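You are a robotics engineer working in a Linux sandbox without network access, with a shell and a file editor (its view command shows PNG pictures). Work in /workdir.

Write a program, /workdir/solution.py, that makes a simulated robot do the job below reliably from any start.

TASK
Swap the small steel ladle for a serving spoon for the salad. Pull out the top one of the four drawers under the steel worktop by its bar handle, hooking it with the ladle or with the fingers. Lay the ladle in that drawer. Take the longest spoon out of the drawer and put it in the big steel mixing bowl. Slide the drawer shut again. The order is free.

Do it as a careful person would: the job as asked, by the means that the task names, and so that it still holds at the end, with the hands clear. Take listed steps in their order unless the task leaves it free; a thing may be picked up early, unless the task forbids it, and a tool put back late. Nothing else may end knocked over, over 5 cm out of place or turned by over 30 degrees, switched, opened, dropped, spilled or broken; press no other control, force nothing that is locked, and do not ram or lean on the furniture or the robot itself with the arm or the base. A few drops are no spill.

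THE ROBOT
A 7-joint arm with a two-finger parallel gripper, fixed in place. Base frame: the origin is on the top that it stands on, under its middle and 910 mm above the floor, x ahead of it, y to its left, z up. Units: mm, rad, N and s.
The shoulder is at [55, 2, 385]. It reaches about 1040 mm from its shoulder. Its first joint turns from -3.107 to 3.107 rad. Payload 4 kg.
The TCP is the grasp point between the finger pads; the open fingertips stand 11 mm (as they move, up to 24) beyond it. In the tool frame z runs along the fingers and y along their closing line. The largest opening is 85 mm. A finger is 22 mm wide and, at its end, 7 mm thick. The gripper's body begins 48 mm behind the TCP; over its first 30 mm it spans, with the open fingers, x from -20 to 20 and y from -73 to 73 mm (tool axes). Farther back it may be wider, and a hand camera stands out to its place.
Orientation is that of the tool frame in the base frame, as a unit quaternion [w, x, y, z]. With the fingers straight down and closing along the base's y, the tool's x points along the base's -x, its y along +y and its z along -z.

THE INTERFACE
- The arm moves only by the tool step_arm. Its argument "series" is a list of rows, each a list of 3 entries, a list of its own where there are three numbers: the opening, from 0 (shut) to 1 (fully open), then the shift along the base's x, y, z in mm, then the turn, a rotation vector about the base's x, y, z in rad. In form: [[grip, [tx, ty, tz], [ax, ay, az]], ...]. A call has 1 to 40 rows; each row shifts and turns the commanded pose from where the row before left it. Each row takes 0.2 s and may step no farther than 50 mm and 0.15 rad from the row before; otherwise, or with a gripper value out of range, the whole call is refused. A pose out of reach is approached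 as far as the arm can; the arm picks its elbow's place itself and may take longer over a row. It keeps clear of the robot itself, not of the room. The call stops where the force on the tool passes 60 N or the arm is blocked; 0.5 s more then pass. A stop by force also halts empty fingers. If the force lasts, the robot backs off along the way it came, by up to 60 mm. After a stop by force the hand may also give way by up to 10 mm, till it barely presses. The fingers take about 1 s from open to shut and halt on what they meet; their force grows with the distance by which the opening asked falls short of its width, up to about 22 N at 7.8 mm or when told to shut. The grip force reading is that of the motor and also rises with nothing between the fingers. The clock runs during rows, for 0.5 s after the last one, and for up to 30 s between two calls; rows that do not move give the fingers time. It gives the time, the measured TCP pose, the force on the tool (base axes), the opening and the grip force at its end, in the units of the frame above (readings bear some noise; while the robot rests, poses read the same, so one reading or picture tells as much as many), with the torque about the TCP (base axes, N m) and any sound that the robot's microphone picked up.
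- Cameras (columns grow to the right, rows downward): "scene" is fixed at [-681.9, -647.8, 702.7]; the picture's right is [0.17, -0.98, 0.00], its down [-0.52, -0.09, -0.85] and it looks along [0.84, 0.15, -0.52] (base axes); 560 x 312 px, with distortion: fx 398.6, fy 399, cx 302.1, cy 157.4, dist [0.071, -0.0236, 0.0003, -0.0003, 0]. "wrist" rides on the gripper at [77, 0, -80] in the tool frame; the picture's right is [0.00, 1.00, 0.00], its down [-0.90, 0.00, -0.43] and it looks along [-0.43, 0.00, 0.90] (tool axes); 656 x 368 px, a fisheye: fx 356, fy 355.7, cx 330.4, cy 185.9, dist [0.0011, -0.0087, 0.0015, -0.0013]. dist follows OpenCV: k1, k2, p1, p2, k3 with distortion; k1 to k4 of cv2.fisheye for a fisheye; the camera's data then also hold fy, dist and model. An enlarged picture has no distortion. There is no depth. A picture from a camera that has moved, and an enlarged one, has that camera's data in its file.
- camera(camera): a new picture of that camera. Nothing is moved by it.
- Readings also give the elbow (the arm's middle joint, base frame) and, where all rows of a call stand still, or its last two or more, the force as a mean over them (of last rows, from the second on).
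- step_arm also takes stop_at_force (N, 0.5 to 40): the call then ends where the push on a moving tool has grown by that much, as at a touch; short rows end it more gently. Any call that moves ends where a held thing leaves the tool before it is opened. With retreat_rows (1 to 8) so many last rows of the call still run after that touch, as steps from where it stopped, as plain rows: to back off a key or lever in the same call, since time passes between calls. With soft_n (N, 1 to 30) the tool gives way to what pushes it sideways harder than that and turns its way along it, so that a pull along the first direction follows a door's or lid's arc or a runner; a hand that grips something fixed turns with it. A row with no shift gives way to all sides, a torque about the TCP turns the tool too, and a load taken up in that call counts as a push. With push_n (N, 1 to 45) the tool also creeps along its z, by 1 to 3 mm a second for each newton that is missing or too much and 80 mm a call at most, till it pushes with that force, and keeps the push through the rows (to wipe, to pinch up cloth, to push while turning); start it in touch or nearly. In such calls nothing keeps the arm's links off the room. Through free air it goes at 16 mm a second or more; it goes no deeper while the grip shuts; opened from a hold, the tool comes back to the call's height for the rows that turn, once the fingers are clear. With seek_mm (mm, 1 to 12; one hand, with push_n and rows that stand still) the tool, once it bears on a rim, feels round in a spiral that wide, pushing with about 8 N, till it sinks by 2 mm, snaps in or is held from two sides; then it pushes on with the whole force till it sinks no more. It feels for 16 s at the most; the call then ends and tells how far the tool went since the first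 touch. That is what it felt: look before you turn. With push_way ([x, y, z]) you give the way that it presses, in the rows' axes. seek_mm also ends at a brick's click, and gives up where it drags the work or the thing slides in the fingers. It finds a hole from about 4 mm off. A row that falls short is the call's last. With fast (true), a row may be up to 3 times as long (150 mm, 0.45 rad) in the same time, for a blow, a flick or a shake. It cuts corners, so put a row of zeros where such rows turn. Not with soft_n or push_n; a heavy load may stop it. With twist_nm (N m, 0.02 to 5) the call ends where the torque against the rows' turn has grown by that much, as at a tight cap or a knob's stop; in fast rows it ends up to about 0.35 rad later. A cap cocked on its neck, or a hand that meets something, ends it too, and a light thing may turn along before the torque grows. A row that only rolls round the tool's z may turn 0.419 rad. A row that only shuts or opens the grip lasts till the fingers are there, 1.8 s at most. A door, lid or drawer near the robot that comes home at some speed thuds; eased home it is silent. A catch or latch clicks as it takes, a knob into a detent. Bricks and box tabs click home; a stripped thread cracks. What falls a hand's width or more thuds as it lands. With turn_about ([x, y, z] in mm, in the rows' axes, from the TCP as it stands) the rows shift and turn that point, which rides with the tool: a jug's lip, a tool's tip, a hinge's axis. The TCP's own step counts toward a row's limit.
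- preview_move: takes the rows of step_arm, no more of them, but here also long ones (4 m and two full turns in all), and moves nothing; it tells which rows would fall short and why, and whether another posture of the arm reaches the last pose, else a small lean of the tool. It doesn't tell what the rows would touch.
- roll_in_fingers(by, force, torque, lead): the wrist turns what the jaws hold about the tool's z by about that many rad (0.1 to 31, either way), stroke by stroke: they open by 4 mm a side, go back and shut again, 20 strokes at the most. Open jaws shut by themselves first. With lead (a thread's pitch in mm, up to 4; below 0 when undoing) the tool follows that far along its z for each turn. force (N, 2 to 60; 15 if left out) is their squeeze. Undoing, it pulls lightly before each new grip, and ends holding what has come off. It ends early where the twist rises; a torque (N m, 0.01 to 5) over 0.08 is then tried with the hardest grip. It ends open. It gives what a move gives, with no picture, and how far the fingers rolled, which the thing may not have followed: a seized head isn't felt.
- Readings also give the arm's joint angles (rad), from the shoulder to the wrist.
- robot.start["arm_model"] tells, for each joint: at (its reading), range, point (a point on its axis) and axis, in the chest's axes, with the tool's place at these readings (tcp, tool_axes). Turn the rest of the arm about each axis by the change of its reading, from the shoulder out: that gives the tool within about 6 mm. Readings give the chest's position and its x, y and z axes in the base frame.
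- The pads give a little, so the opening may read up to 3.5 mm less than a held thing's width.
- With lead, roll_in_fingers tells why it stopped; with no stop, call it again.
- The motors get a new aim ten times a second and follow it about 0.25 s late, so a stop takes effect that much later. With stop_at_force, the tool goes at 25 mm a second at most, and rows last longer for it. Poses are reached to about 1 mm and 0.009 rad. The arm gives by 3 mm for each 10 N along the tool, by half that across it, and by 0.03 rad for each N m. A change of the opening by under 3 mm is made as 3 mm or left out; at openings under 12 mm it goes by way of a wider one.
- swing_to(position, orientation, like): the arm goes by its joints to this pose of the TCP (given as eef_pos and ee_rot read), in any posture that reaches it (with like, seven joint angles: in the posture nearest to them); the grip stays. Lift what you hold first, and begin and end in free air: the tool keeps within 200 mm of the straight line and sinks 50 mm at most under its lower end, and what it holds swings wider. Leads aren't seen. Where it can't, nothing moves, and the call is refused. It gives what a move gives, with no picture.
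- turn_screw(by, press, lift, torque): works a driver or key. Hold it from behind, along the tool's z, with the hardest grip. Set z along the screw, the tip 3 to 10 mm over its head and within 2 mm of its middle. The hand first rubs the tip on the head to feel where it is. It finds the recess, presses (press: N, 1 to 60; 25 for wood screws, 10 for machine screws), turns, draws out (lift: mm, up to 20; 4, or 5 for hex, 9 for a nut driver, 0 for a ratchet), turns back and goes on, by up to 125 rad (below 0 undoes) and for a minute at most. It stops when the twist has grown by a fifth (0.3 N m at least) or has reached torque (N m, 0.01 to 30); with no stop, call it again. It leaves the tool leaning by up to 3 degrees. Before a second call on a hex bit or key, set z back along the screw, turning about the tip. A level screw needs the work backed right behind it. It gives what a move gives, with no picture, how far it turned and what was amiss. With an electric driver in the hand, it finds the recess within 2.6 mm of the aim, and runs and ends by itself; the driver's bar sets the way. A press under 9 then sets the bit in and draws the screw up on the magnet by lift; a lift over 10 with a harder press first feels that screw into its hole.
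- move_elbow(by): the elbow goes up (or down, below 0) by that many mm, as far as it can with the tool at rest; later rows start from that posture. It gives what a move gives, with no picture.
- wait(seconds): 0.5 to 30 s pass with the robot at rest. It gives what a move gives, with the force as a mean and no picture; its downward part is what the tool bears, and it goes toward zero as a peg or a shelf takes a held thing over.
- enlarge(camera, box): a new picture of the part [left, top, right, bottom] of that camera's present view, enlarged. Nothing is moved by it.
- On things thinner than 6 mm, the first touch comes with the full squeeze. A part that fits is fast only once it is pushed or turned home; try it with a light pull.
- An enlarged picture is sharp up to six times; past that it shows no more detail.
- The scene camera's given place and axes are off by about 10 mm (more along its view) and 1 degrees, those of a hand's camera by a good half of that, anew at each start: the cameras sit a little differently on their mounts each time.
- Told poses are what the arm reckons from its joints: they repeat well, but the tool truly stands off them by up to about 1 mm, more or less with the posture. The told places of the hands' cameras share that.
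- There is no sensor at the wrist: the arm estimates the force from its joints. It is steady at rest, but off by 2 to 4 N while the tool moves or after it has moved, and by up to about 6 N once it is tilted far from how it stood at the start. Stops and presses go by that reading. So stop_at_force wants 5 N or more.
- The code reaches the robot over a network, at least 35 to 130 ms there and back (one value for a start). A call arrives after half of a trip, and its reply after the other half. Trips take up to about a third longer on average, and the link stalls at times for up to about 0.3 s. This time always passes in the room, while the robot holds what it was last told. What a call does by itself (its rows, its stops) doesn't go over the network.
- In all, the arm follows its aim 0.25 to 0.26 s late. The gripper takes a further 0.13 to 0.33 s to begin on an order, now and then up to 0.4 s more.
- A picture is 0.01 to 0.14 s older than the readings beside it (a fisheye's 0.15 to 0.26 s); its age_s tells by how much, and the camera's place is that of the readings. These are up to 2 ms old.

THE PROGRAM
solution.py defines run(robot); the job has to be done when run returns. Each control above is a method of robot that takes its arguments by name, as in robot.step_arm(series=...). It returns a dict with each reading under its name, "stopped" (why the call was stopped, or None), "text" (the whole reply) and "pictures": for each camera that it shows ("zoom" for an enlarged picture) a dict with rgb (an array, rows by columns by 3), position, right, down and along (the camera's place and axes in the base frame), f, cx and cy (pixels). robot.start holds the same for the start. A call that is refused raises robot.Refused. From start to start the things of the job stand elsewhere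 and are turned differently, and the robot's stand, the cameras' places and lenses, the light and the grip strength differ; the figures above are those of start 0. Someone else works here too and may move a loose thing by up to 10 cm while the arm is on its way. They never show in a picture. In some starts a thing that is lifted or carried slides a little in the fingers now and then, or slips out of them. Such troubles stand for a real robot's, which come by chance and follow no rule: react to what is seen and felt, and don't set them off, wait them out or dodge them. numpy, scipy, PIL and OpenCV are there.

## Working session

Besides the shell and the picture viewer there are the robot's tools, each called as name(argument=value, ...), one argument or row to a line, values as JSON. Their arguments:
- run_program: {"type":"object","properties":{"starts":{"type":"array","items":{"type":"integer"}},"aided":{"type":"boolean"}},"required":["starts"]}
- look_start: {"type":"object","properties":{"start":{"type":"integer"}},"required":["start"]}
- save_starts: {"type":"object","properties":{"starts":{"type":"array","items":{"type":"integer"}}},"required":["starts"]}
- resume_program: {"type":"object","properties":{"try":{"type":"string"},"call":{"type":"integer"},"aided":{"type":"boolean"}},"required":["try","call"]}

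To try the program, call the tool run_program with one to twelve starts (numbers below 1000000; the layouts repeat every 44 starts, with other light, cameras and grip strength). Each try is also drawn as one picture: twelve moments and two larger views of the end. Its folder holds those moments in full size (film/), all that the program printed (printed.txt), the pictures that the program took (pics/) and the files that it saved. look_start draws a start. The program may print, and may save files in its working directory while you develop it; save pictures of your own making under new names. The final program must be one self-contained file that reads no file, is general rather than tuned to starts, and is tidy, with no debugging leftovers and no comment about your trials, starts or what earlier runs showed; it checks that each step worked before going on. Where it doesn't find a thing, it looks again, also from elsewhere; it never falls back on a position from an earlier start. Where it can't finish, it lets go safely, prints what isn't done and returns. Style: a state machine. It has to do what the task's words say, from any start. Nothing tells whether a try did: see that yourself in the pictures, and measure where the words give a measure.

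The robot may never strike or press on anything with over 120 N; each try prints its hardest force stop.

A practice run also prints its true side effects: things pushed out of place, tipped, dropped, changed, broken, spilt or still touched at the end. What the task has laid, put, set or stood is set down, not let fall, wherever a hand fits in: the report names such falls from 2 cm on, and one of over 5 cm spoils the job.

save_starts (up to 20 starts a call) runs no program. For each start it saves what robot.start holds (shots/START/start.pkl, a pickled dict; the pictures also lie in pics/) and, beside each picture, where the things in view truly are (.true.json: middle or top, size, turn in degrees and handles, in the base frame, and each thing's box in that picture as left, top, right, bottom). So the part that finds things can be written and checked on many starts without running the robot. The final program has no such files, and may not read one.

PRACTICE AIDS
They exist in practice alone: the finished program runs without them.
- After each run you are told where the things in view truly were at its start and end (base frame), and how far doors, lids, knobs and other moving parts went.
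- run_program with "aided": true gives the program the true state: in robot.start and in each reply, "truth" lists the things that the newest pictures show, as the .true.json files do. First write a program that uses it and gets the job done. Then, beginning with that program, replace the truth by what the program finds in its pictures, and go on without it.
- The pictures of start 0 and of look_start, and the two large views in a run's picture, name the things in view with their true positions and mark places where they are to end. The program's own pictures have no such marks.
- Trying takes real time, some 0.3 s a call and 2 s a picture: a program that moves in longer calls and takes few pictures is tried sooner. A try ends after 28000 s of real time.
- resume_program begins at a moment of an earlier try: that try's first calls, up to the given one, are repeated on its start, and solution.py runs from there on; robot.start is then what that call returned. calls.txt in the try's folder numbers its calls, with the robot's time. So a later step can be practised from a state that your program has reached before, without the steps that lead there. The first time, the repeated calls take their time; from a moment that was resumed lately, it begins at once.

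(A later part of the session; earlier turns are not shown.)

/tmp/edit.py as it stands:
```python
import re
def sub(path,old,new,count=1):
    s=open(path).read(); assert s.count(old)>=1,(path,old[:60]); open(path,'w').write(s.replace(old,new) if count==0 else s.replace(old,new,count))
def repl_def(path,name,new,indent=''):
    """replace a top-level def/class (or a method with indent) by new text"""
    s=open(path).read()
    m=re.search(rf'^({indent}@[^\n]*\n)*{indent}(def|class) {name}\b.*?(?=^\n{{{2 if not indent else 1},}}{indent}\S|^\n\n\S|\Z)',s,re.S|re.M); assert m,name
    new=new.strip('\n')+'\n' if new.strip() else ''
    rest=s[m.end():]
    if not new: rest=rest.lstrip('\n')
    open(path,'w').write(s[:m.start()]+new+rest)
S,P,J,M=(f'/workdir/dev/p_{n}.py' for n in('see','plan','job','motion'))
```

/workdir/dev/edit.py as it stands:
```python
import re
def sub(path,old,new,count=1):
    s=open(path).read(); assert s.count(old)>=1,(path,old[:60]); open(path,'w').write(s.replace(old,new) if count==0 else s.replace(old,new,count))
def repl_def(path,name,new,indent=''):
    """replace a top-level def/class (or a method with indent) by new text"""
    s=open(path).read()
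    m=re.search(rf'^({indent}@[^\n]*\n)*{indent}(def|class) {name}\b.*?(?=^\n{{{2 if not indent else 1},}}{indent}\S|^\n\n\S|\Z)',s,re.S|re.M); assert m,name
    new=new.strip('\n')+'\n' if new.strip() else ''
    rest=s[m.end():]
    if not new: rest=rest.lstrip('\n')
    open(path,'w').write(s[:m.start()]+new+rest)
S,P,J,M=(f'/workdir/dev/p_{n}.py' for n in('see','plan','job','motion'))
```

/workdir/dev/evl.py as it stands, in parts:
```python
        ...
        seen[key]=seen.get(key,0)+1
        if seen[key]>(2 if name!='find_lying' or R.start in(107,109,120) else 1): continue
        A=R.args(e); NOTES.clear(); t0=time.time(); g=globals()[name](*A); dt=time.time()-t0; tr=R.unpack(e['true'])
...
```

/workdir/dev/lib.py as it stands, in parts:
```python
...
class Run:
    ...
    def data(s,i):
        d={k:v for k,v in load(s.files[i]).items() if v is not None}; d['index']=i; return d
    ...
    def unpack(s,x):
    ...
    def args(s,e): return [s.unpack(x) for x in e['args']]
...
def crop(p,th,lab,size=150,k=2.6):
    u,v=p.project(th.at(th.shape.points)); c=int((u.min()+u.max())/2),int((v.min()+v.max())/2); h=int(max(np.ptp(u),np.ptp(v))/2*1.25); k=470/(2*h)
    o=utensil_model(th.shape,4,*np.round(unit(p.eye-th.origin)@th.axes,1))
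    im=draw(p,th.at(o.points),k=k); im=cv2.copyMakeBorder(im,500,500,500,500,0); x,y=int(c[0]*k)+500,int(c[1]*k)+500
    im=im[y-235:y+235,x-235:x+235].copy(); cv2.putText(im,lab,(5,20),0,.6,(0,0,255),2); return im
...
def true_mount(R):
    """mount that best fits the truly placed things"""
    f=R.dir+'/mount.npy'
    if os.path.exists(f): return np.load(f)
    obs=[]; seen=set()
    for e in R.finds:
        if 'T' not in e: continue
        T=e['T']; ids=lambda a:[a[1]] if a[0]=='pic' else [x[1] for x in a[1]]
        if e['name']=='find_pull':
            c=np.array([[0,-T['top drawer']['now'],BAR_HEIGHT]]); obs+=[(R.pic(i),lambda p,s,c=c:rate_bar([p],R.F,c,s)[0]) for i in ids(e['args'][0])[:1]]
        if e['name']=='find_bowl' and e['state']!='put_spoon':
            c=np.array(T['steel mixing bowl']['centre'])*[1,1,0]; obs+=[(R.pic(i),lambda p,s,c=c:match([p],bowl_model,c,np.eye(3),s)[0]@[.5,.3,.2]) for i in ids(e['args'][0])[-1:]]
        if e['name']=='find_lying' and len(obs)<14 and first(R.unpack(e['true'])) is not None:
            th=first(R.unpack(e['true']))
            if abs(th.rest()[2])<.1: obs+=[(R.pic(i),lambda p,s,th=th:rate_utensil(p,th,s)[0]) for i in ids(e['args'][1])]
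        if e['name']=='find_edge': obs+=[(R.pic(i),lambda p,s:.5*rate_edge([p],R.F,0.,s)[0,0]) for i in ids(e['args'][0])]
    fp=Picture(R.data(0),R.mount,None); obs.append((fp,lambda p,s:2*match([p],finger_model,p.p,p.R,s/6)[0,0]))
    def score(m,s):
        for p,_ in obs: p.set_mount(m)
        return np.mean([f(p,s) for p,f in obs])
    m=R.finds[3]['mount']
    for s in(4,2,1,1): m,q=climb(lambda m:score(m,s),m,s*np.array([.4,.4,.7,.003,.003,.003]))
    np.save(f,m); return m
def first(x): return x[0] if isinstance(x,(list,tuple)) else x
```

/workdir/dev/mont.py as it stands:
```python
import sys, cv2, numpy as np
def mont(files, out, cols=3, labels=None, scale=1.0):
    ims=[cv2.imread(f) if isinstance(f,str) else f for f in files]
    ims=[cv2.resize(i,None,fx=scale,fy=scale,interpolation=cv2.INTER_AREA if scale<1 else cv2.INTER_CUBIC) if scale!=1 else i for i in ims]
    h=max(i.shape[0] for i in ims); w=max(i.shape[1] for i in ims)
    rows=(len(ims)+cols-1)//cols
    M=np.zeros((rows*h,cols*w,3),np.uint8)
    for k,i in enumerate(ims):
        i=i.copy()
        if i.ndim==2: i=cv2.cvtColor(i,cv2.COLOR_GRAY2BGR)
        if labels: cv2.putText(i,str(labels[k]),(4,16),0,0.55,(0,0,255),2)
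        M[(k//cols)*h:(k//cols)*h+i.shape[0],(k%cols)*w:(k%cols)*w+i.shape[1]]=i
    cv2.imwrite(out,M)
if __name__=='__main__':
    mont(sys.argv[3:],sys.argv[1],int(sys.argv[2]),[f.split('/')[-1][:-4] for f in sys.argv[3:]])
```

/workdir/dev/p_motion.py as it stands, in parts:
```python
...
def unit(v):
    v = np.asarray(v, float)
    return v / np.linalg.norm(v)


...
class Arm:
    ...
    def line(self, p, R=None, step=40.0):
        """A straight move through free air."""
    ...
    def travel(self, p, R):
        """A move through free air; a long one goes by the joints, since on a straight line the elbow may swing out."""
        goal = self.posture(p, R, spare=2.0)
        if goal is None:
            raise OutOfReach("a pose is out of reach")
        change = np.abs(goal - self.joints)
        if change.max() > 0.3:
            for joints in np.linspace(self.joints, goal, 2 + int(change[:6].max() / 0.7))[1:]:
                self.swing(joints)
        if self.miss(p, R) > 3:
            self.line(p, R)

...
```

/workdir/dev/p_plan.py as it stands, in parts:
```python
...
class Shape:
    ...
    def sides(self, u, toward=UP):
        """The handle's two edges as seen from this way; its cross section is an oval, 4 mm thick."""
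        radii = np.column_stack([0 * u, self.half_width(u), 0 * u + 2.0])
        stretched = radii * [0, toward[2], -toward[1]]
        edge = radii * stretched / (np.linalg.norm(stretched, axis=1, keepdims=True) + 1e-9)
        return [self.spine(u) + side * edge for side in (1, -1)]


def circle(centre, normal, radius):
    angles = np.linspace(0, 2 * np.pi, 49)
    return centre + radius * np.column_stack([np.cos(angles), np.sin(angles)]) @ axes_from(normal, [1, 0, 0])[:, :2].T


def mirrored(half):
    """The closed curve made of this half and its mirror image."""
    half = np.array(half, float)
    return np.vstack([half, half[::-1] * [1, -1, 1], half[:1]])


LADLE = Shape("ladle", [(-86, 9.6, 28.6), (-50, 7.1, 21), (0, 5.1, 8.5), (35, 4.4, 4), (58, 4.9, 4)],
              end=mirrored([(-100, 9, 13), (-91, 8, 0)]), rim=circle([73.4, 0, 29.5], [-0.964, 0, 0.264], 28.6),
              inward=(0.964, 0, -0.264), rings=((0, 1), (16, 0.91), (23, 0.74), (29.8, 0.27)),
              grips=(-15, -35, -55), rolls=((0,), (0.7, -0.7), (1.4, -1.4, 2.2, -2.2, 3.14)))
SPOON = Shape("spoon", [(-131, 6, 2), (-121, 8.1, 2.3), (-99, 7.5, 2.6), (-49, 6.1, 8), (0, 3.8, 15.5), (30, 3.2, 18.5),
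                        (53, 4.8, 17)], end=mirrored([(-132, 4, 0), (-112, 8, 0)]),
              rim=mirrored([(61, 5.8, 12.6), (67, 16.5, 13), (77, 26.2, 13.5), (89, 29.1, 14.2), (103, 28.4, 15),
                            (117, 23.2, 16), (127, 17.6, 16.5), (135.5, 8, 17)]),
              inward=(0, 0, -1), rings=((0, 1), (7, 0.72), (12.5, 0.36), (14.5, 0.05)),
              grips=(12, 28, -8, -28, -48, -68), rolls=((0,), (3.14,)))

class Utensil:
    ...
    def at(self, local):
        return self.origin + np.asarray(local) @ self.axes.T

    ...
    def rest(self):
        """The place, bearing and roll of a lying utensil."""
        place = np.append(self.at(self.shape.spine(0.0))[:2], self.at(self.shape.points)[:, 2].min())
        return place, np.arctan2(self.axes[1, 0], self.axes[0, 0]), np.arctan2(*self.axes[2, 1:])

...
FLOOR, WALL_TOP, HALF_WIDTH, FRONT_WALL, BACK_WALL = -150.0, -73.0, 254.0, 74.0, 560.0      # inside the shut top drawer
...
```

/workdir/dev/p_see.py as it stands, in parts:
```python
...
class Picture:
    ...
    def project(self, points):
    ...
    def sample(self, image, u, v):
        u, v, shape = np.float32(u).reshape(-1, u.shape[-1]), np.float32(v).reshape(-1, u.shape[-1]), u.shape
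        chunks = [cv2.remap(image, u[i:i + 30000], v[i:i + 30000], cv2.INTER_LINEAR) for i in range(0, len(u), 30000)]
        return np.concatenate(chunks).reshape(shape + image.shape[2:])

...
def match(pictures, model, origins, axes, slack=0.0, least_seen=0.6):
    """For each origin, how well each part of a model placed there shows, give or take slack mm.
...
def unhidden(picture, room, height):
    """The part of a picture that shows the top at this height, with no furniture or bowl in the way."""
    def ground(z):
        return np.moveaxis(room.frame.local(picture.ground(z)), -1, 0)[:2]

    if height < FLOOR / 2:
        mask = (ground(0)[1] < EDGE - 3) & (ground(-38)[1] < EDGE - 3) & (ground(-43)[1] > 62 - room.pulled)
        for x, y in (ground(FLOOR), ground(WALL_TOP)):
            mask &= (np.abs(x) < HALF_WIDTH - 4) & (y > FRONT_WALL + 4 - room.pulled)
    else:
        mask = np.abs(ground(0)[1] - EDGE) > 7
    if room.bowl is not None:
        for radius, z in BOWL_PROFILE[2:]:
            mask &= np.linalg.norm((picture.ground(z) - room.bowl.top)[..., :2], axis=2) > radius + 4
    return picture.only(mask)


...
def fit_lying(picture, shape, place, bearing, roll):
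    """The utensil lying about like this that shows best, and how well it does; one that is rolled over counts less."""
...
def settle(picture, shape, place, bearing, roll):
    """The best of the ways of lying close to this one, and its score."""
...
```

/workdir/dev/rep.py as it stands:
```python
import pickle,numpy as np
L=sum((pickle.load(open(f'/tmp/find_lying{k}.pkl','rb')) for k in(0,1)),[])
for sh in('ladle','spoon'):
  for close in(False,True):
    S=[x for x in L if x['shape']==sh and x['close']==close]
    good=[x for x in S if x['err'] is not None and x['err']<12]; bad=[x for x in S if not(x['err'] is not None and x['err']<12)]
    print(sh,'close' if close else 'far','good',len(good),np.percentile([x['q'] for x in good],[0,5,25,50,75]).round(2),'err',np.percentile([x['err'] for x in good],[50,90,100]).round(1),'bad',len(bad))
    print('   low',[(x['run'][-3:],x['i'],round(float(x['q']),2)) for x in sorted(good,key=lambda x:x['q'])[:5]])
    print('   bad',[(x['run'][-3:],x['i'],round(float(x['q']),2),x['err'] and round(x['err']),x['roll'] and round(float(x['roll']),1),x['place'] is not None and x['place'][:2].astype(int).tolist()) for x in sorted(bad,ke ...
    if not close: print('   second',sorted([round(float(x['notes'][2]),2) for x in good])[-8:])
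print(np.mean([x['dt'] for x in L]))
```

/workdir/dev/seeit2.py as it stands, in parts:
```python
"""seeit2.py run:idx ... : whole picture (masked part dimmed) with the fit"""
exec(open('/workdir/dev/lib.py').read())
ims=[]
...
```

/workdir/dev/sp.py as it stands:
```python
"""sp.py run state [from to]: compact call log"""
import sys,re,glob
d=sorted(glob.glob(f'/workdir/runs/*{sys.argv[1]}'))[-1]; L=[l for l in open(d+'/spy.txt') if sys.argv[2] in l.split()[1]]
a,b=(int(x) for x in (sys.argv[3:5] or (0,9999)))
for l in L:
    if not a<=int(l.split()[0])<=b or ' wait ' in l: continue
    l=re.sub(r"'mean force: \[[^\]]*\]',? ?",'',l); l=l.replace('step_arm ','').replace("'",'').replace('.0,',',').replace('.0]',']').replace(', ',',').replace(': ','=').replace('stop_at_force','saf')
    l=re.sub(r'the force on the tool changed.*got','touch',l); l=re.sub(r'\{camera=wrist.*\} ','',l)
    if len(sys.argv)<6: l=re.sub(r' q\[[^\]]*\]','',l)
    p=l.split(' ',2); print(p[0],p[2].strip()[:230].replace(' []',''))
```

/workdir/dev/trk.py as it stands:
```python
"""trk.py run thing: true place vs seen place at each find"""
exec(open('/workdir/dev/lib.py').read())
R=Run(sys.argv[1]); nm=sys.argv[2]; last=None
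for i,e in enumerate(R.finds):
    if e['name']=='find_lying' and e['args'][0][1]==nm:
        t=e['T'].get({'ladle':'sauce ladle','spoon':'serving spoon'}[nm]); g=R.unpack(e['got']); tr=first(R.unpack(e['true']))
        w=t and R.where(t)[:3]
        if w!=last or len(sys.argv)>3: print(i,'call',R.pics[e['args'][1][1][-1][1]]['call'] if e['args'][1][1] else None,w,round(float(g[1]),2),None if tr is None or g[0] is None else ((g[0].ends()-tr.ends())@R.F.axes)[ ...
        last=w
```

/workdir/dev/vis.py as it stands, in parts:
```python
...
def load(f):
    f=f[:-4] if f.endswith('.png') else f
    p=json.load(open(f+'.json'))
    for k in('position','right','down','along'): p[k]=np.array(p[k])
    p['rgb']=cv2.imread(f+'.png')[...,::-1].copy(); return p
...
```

View /workdir/dev/m.png

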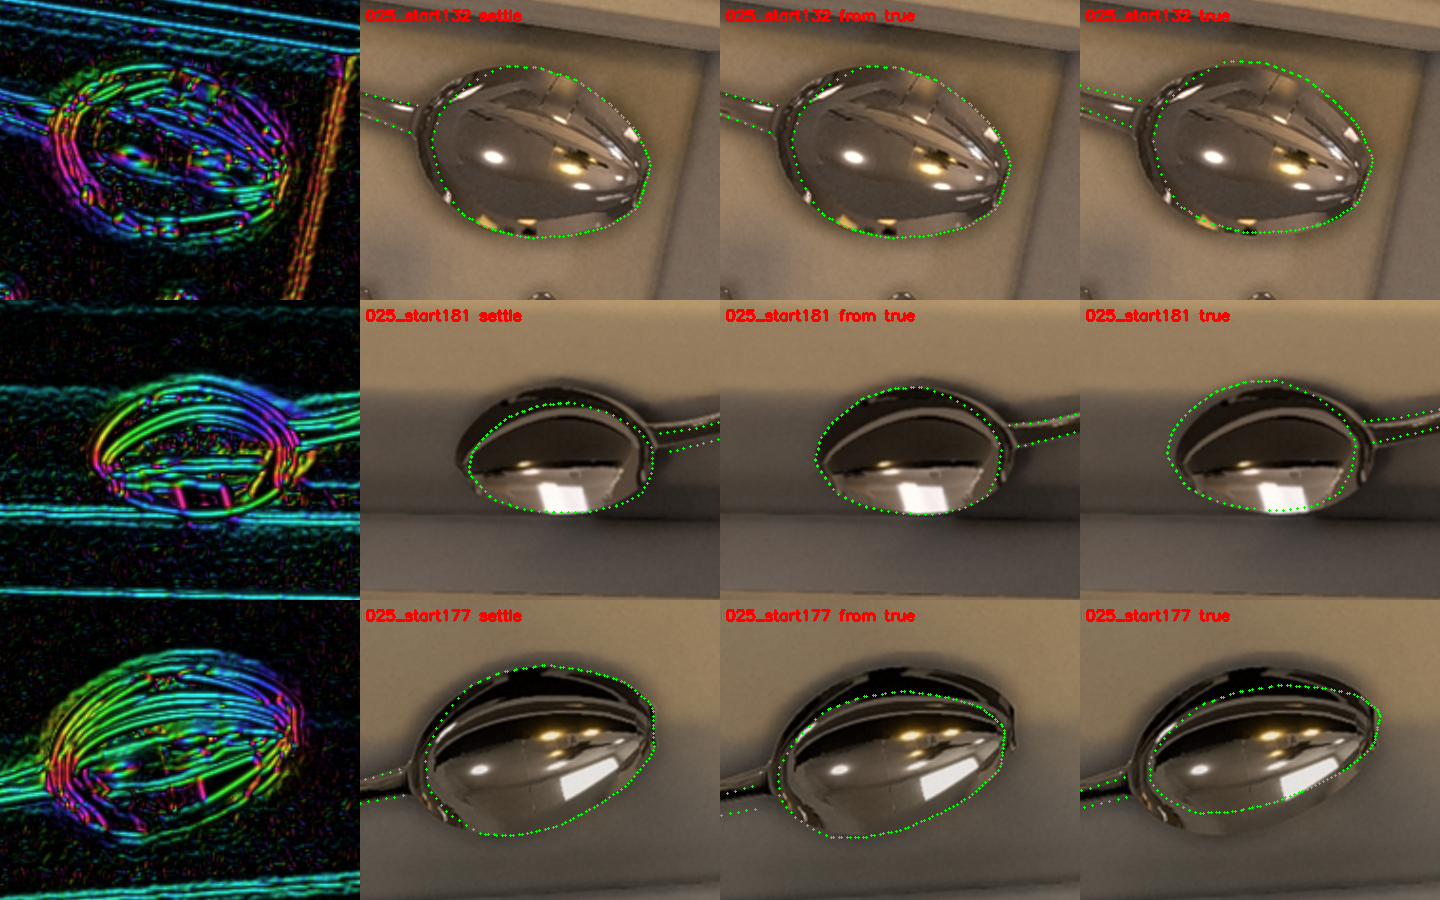

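```bash
cd /workdir; export OMP_NUM_THREADS=1; cat > /tmp/g.py <<'E'
exec(open('/workdir/dev/lib.py').read())
us,vs=np.meshgrid(np.arange(-145,150,.2),np.arange(-36,36,.2)); z=np.interp(us,[-131,-99,-49,0,30,53,61,135],[2,2.6,8,15.5,18.5,17,13,17])
acc=[];E=[]
for d in sorted(glob.glob('/workdir/runs/02[45]_*')):
    R=Run(os.path.basename(d))
    for e in R.finds:
        if e['name']=='find_lying' and e['args'][0][1]=='spoon' and len(e['args'])>4:
            R.mount=e['mount']; A=R.args(e); tr=first(R.unpack(e['true'])); p=A[1][0]
            if tr is None or abs(tr.rest()[2])>.1: continue
            tw=unit(p.eye-tr.origin)@tr.axes
            if tw[2]<.9: continue
            g,q=fit_lying(unhidden(p,A[2],A[3]),SPOON,*settle(p,SPOON,*tr.rest())[0]); print(R.name,round(q,2),tw.round(2),((g.origin-tr.origin)@tr.axes).round(1))
            px=p.project(g.at(np.dstack([us,vs,z]))); acc.append(p.sample(p.data['rgb'][...,::-1].copy(),*px)); E.append(p.sample(np.hypot(p.fields[0][...,0],p.fields[0][...,1]),*px)); break
m=np.mean(acc,0); m=(m+m[::-1])/2; m=np.uint8(np.clip((m-m.min())/(np.percentile(m,99)-m.min()),0,1)*255); En=np.mean(E,0); En=(En+En[::-1])/2; En=cv2.cvtColor(np.uint8(En/En.max()*255),cv2.COLOR_GRAY2BGR)
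for im in(m,En):
    for u,v,_ in np.vstack([SPOON.rim,*SPOON.sides(np.arange(-131.,54,6))]): cv2.circle(im,(int((u+145)*5),int((v+36)*5)),2,(0,255,0),-1)
    for u in range(-140,150,10): cv2.line(im,((u+145)*5,0),((u+145)*5,8),(0,0,255)); cv2.putText(im,str(u),((u+145)*5-12,20),0,.35,(0,0,255))
cv2.imwrite('/workdir/dev/m.png',np.vstack([m,En]))
E
timeout 550 python3 /tmp/g.py
```

```text
024_start164 0.7 [-0.08 -0.    1.  ] [ 0.6 -0.1  0. ]
025_start132 0.54 [-0.06 -0.01  1.  ] [ 0.  -3.8  0.3]
025_start141 0.61 [-0.03  0.    1.  ] [-1.1  5.9  3.1]
025_start153 0.69 [-0.04  0.04  1.  ] [-2.6  0.9  0.2]
025_start155 0.63 [-0.05  0.01  1.  ] [ 1.2 -0.6  0.1]
025_start170 0.65 [-0.06 -0.    1.  ] [-0.4  4.8  3.1]
025_start171 0.69 [-0.04  0.01  1.  ] [-1.9  0.5  0.2]
025_start172 0.7 [-0.02 -0.    1.  ] [0.3 0.4 0.1]
025_start173 0.84 [-0.04 -0.02  1.  ] [-1.1  0.5  0. ]
025_start174 0.7 [-0.06  0.06  1.  ] [-1.9 -0.6 -0.1]
```

View /workdir/dev/m.png

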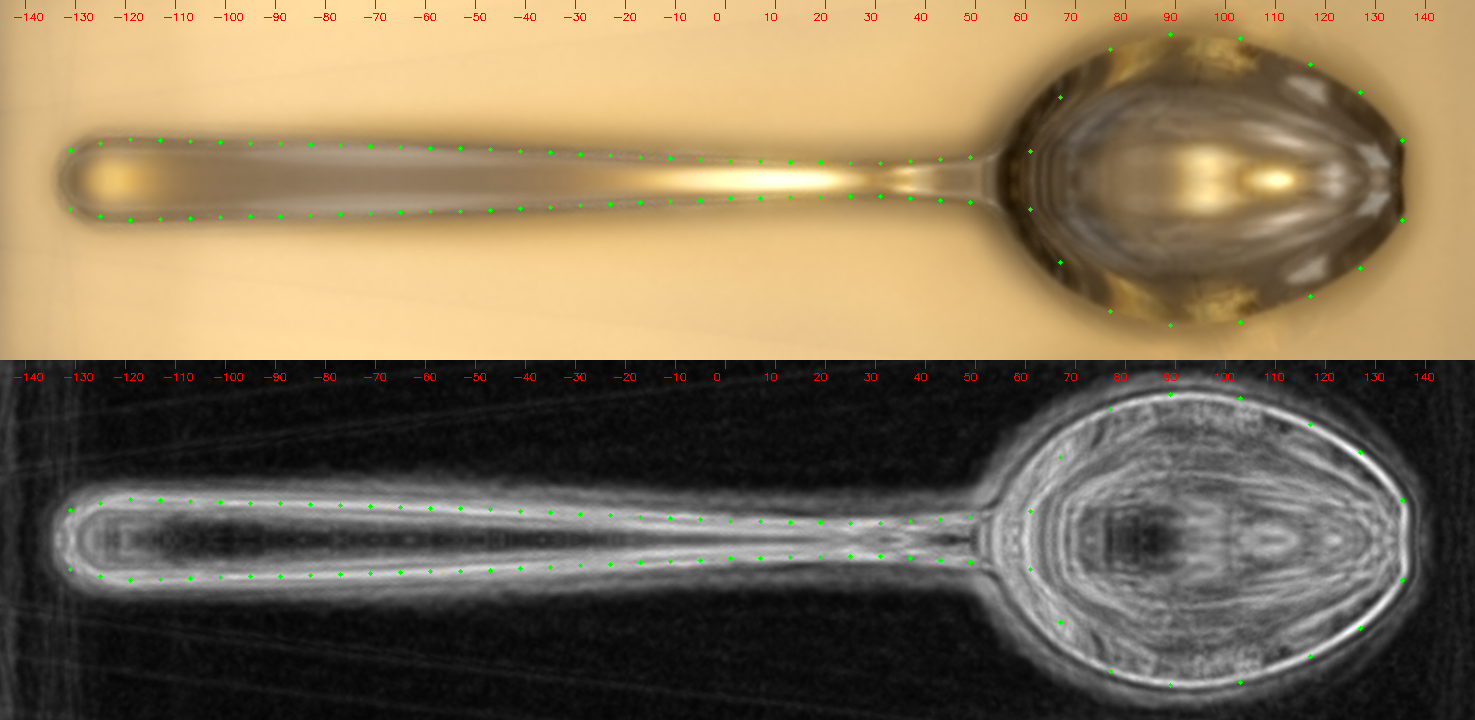

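```bash
cd /workdir/dev; export OMP_NUM_THREADS=1; cat > /tmp/e.py <<'E'
exec(open('/workdir/dev/edit.py').read())
sub(P,"""rim=mirrored([(61, 5.8, 12.6), (67, 16.5, 13), (77, 26.2, 13.5), (89, 29.1, 14.2), (103, 28.4, 15),
                            (117, 23.2, 16), (127, 17.6, 16.5), (135.5, 8, 17)]),""","""rim=mirrored([(54.5, 5, 13), (58, 11.5, 13), (63, 17.2, 13), (70, 22.7, 13.2), (80, 27.2, 13.7),
                            (92, 28.7, 14.3), (104, 27.4, 15), (116, 23.3, 16), (127, 16.7, 16.5), (135.5, 8, 17)]),""")
sub(P,"rolls=((0,), (3.14,)))","rolls=((0,), (0.28, -0.28), (3.14,)))")
sub(S,"""            mask &= (np.abs(x) < HALF_WIDTH - 4) & (y > FRONT_WALL + 4 - room.pulled)
""","""            mask &= (np.abs(x) < HALF_WIDTH - 4) & (y + room.pulled > FRONT_WALL + 4) & (y + room.pulled < BACK_WALL - 7)
""")
sub(M,"2 + int(change[:6].max() / 0.7))","2 + int(max(change[:6].max() / 0.7, change[6] / 1.3)))")
E
python3 /tmp/e.py
sed -i "s/if seen\[key\]>(2 if name!='find_lying' or R.start in(107,109,120) else 1): continue/if seen[key]>(2 if name!='find_lying' or R.start in(107,109,120,132,181,177) else 1) or (name=='find_lying' and os.environ.get('ONLY',key[0])!=key[0]): continue/" evl.py
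(ONLY=spoon timeout 560 python3 evl.py find_lying 0 2 '02[45]_*' & ONLY=spoon timeout 560 python3 evl.py find_lying 1 2 '02[45]_*'; wait); sed -i "s/^for sh in('ladle','spoon')/for sh in sorted({x['shape'] for x in L})/" rep.py; python3 rep.py; python3 - <<'E'
import pickle
L=sum((pickle.load(open(f'/tmp/find_lying{k}.pkl','rb')) for k in(0,1)),[])
print([(x['run'][-3:],x['i'],round(float(x['q']),2),x['old'] and x['old'][1],x['err'] and round(x['err']),round(float(x['roll']),1),x['troll'] is not None and round(float(x['troll']),1)) for x in L if x['close'] and x['roll'] is not None])
E
```

```text
spoon far good 21 [0.44 0.45 0.6  0.66 0.72] err [3.4 5.9 8. ] bad 7
   low [('177', 20, 0.44), ('177', 14, 0.45), ('137', 12, 0.56), ('133', 12, 0.57), ('181', 18, 0.58)]
   bad [('132', 19, 0.49, None, -0.4, [143, 293]), ('132', 15, 0.36, 574, -0.3, [119, 134]), ('132', 18, 0.36, None, -0.5, [295, 294]), ('132', 27, 0.26, 204, -0.4, [-135, -153]), ('132', 14, 0.25, 205, -0.4, [-135, -153]), ('132', 20, 0.23, None, 0.6, [-579, 208]), ('132', 33, 0.21, None, -0.4, [-541, 146])]
   second [0.31, 0.31, 0.31, 0.32, 0.32, 0.32, 0.36, 0.41]
spoon close good 28 [0.54 0.61 0.65 0.69 0.74] err [ 3.8 10.1 11.6] bad 1
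   low [('132', 13, 0.54), ('155', 13, 0.6), ('174', 13, 0.61), ('177', 23, 0.62), ('177', 22, 0.63)]
   bad [('132', 16, 0.16, 504, 0.4, [160, 125])]
2.278677304585775
[('133', 13, 0.77, 0.74, 5, -0.0, 0.0), ('133', 23, 0.76, 0.76, 5, 0.3, 0.3), ('161', 13, 0.72, 0.7, 3, 0.0, 0.0), ('161', 19, 0.7, 0.72, 8, 0.4, 3.1), ('132', 13, 0.54, 0.48, 5, -0.5, 0.0), ('132', 16, 0.16, 0.44, 504, 0.4, 0.0), ('152', 13, 0.7, 0.69, 7, 0.0, 0.0), ('155', 13, 0.6, 0.63, 3, -0.1, 0.0), ('171', 13, 0.66, 0.69, 2, -0.0, 0.0), ('173', 13, 0.84, 0.84, 1, 0.0, 0.0), ('177', 15, 0.66, 0.66, 8, 0.6, 0.2), ('177', 21, 0.67, 0.65, 2, -0.3, 0.2), ('177', 22, 0.63, 0.61, 11, -3.0, 0.2), ('177', 23, 0.62, 0.61, 10, -3.0, 0.2), ('177', 24, 0.66, 0.65, 4, -0.7, 0.2), ('177', 25, 0.73, 0.68, 5, -0.4, 0.2), ('177', 26, 0.71, 0.64, 4, -0.4, 0.2), ('137', 13, 0.75, 0.74, 11, 0.1, 0.0), ('137', 14, 0.74, 0.73, 2, -0.4, 0.1), ('137', 23, 0.72, 0.72, 4, -0.3, 0.1), ('137', 50, 0.74, 0.75, 12, -0.0, 0.1), ('164', 13, 0.68, 0.7, 2, -0.1, 0.0), ('141', 13, 0.64, 0.58, 3, 0.4, 0.0), ('153', 15, 0.69, 0.69, 1, 0.1, 0.1), ('170', 13, 0.65, 0.71, 4, -0.2, 0.0), ('172', 13, 0.64, 0.7, 1, 0.0, 0.0), ('174', 13, 0.61, 0.69, 4, -0.3, 0.1), ('181', 13, 0.78, 0.76, 3, 0.4, 0.3), ('181', 19, 0.76, 0.76, 3, 0.4, 0.3)]
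```

```bash
cd /workdir/dev; export OMP_NUM_THREADS=1; cat > /tmp/g.py <<'E'
exec(open('/workdir/dev/lib.py').read())
ims=[]
for d in sorted(glob.glob('/workdir/runs/02[1-5]_*')):
    R=Run(os.path.basename(d)); seen=set()
    for i,e in enumerate(R.finds):
        if e['name']=='find_lying' and e['args'][0][1]=='ladle' and 'T' in e:
            tr=first(R.unpack(e['true']))
            if tr is None or abs(tr.rest()[2])<.3: continue
            key=tuple(np.round(tr.origin/20))
            if key in seen: continue
            R.mount=e['mount']; A=R.args(e); best=None
            for p in A[1]:
                m=unhidden(p,A[2],A[3]); pl,b,ro=tr.rest()
                for r in(ro,-ro):
                    g,q=fit_lying(m,LADLE,*settle(m,LADLE,pl,b,r)[0])
                    if best is None or q>best[0]: best=(q,g,p,m)
            q,g,p,m=best
            if q<.3: continue
            seen.add(key); parts=match([m],functools.partial(utensil_model,LADLE,7.),g.origin,g.axes,1.)[0]
            print(R.name,i,e['state'],round(ro,2),round(g.rest()[2],2),round(q,2),parts.round(2))
            if abs(ro)>1: ims.append(cv2.resize(crop(p,g,f'{R.start}:{i} {q:.2f} r{ro:.1f}'),(390,390),interpolation=cv2.INTER_AREA))
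while len(ims)%4: ims.append(ims[0]*0)
cv2.imwrite('/workdir/dev/m.png',np.vstack([np.hstack(ims[i:i+4]) for i in range(0,min(len(ims),12),4)]))
E
timeout 550 python3 /tmp/g.py; grep -h -A0 "take_ladle step_arm {'n': 1, .*'g': 0.0}" ../runs/02[2-5]_*/spy.txt | grep -o " o[0-9.]*" | tr -d '\n'
```

```text
021_start100 17 take_ladle -0.98 -0.86 0.62 [0.85 0.8  0.66 0.11 0.  ]
021_start100 19 lay_ladle -0.98 -1.08 0.67 [0.8  0.83 0.63 0.73 0.02]
021_start104 21 take_ladle -0.7 -0.76 0.58 [0.92 0.82 0.55 0.22 0.  ]
021_start104 23 lay_ladle -0.98 -1.07 0.53 [0.82 0.84 0.47 0.43 0.05]
021_start93 33 take_ladle 0.61 0.68 0.79 [ 0.86  0.97  0.78  0.65 -0.04]
021_start93 35 lay_ladle 0.61 0.68 0.37 [0.74 0.9  0.16 0.59 0.01]
021_start99 17 take_ladle -0.7 -0.78 0.68 [ 0.7   0.89  0.7   0.4  -0.15]
021_start99 19 lay_ladle -1.64 -1.58 0.62 [ 0.64  0.78  0.61  0.66 -0.02]
022_start108 30 take_ladle -0.98 -0.95 0.66 [ 0.85  0.83  0.63  0.58 -0.05]
022_start108 33 lay_ladle -0.98 -0.86 0.5 [ 0.77  0.83  0.43  0.41 -0.01]
022_start117 44 lay_ladle -0.7 -0.84 0.69 [ 0.96  0.97  0.6   0.7  -0.  ]
022_start119 22 take_ladle 0.61 0.65 0.56 [0.83 0.77 0.53 0.32 0.03]
022_start119 26 lay_ladle 1.55 1.54 0.54 [ 0.63  0.67  0.55  0.42 -0.  ]
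022_start120 49 take_ladle -2.84 -2.87 0.55 [ 0.6   0.68  0.61  0.41 -0.04]
 o14.8 o0.0 o3.5 o14.8 o14.9 o14.7 o4.0 o o o0.0 o3.5 o14.3 o14.7 o0.0 o14.0 o14.8 o14.8 o14.5 o14.8 o14.3 o14.8 o14.3 o4.1 o14.4 o14.5 o0.0 o3.5 o14.4 o14.7 o14.8 o14.8 o14.9 o14.3 o3.6 o3.6 o3.6 o14.5 o14.8 o0.0 o3.7Traceback (most recent call last):
  File "/tmp/g.py", line 4, in <module>
    R=Run(os.path.basename(d)); seen=set()
  File "<string>", line 28, in __init__
FileNotFoundError: [Errno 2] No such file or directory: '/workdir/runs/023_start117/finds.pkl'
```

View /workdir/dev/m.png

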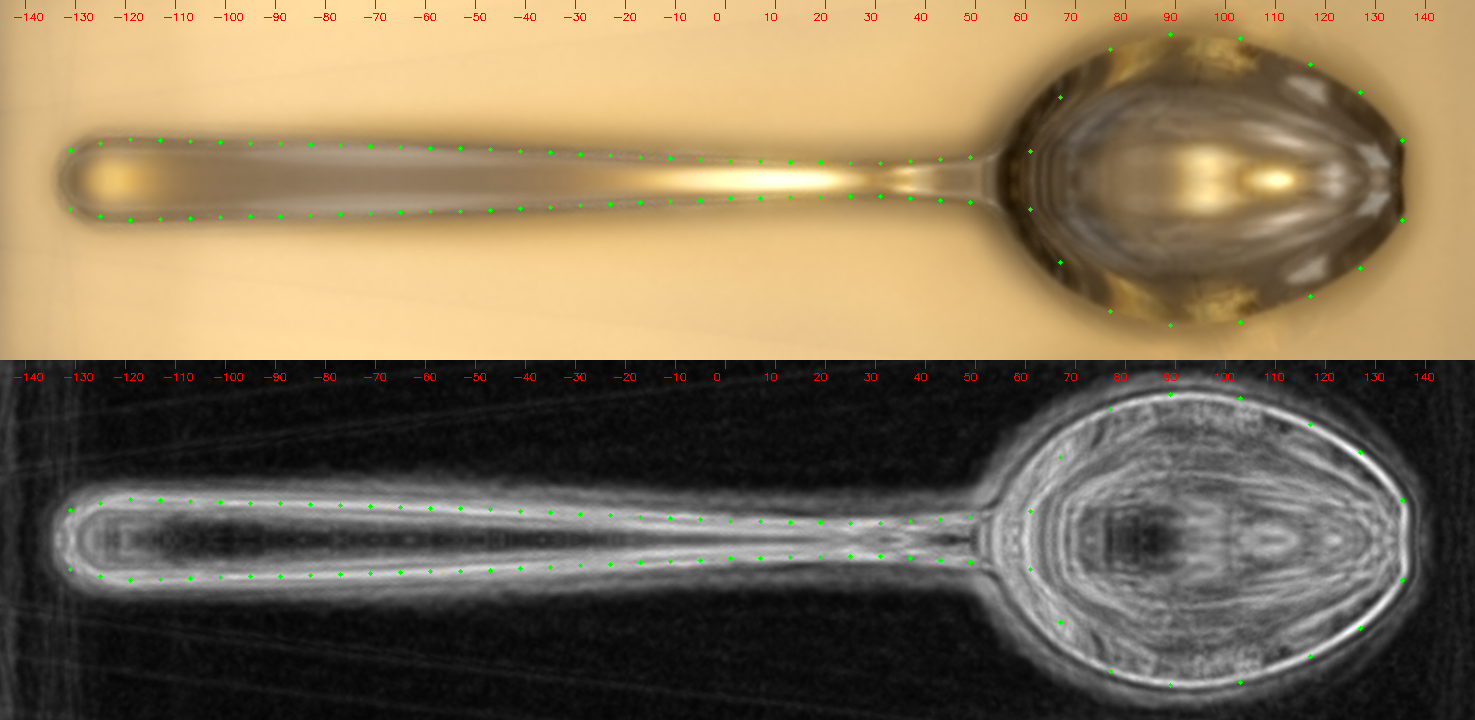

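```bash
cd /workdir/dev; export OMP_NUM_THREADS=1; sed -i 's/02\[1-5\]_/02[1245]_/' /tmp/g.py; timeout 550 python3 /tmp/g.py | tail -n +15; python3 trk.py 025_start173 ladle all; python3 sp.py 025_start173 _ladle 112 140 | cut -c1-150
```

```text
024_start137 55 lay_ladle -0.98 -0.83 0.62 [ 0.76  0.74  0.67  0.24 -0.02]
024_start161 40 lay_ladle -0.98 -1.01 0.62 [ 0.84  0.7   0.66  0.23 -0.02]
024_start164 20 lay_ladle 0.61 0.59 0.63 [ 0.66  0.64  0.72  0.55 -0.  ]
025_start132 40 lay_ladle 0.61 0.71 0.65 [ 0.87  0.84  0.63  0.44 -0.  ]
025_start141 21 take_ladle -0.7 -0.68 0.73 [ 0.87  1.04  0.68  0.56 -0.02]
025_start141 23 lay_ladle -1.64 -1.49 0.52 [0.81 0.62 0.53 0.31 0.  ]
025_start153 22 lay_ladle 0.61 0.88 0.5 [ 0.8   0.82  0.43  0.3  -0.  ]
025_start172 21 take_ladle -0.7 -0.72 0.78 [ 0.82  0.89  0.81  0.54 -0.06]
025_start172 23 take_ladle 1.55 1.44 0.62 [ 0.77  0.77  0.63  0.45 -0.03]
025_start172 24 lay_ladle 0.89 0.96 0.6 [ 0.64  0.73  0.62  0.47 -0.01]
025_start173 20 lay_ladle -0.7 -0.74 0.69 [ 0.87  0.84  0.7   0.41 -0.02]
025_start181 41 take_ladle -0.98 -0.99 0.73 [ 0.8   0.86  0.73  0.61 -0.01]
025_start181 43 lay_ladle -0.98 -0.91 0.7 [ 0.76  0.95  0.75  0.26 -0.  ]
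4 call 32 ([219, 117, 30], -108, 0) 0.74 [[-0.0, 4.0], [0.0, 4.0]]
19 call 113 ([219, 117, 30], -108, 0) 0.77 [[-1.0, 2.0], [-0.0, 2.0]]
20 call 136 ([-91, -57, -123], 6, 40) 0.69 [[-2.0, -1.0], [-2.0, 1.0]]
113 enlarge pic 21
114 swing_to {position=[569.35,598.46,148.75],orientation=[0,0.5,0.85,0.2],like=[0.84,1.13,0,0.87,-0.11,0.74,1.31]} -> t247.8 [569.1,598.8,148.6] F[1.
115 {n=1,d=[0,0,0],g=0.42} -> t249.6 [569.1,598.7,148.3] F[1,-1.1,-0.7] o35.9
116 {n=5,d=[14,23,-64],g=0.42} -> t251.2 [584.3,622,84.6] F[-2,0.2,0.1] o35.9
117 {saf=8,n=14,d=[11,20,-54],g=0.42} -> t254.6 [594.7,642,30.8] F[-0.3,-0.1,0.6] o35.9
118 {n=1,d=[0,0,0],g=0.32} -> t255.9 [594.7,642,30.8] F[-0.4,-0.3,0.1] o26.8
119 {n=3,d=[0,0,0],g=0.32} -> t257.1 [594.7,642,30.8] F[-0.5,-0.3,0.1] o26.8
120 {saf=8,n=3,d=[1,0,-1],g=0.32} -> t258.3 [595.1,642.5,29.9] F[-1.1,-0.2,0.4] o26.8
121 {n=1,d=[0,0,0],g=0.0} -> t259.7 [595.1,642.3,29.5] F[-0.4,-0.2,-0.5] o3.6
122 {n=7,d=[1,0,35],g=0.0} -> t261.8 [596,642.5,64.4] F[-0.2,-1,-1.3] o3.6
123 {n=5,d=[-0,-0,46],g=0.0} -> t263.4 [595.2,641.9,110.5] F[-0.1,0.2,-2.1] o3.6
124 {n=5,d=[0,0,90],g=0.0} -> t265.4 [596,641.7,201] F[-0.5,0.2,0.1] o3.6
125 swing_to {position=[596.75,422.78,179.74],orientation=[-0.07,1,-0.06,-0.03],like=[0.6,1.09,0.01,0.78,-0.16,1.24,-0.67]} REFUSED it found no way th
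126 {n=20,d=[1,-219,-21],g=0.0} -> t270.1 [595.6,422.9,178.7] F[-0.2,-0.1,-2] o3.6
127 swing_to {position=[504.86,239.03,200],orientation=[-0.16,-0.39,0.9,0.12],like=[0.36,0.91,0,1.2,-0.22,1.39,-2.59]} -> t276.8 [504.6,238.9,200] F[-
128 {n=4,d=[0,0,-70],g=0.0} -> t278.2 [504.8,239.2,129.7] F[-0.8,-0.6,-2.4] o3.6
129 {n=11,d=[0,-0,-214],g=0.0} -> t281.0 [504.5,239.4,-82.9] F[-0.4,-0.4,-1.9] o3.6
130 {saf=8,n=10,d=[0,-0,-36],g=0.0} -> t283.7 [504.9,239,-119.4] F[-0.2,-0.7,-1.2] o3.6
131 {n=1,d=[0,0,0],g=0.42} -> t285.1 [505.3,239.4,-118.9] F[-0.7,0.3,0.8] o35.5
132 {n=7,d=[42,-10,101],g=0.42} -> t287.1 [547,229.6,-18.2] F[0.5,-0.4,-1.6] o35.9
133 {n=1,d=[0,0,0],g=1.0} -> t288.7 [547,229.5,-18.3] F[0.6,-0.4,-1.6] o84.7
134 swing_to {position=[562.51,235.31,109.88],orientation=[-0.15,0.26,0.95,0.04],like=[0.31,1.05,0,1.18,-0.26,1.14,2.43]} -> t303.7 [562.8,235.6,109.6
136 enlarge pic 22
```

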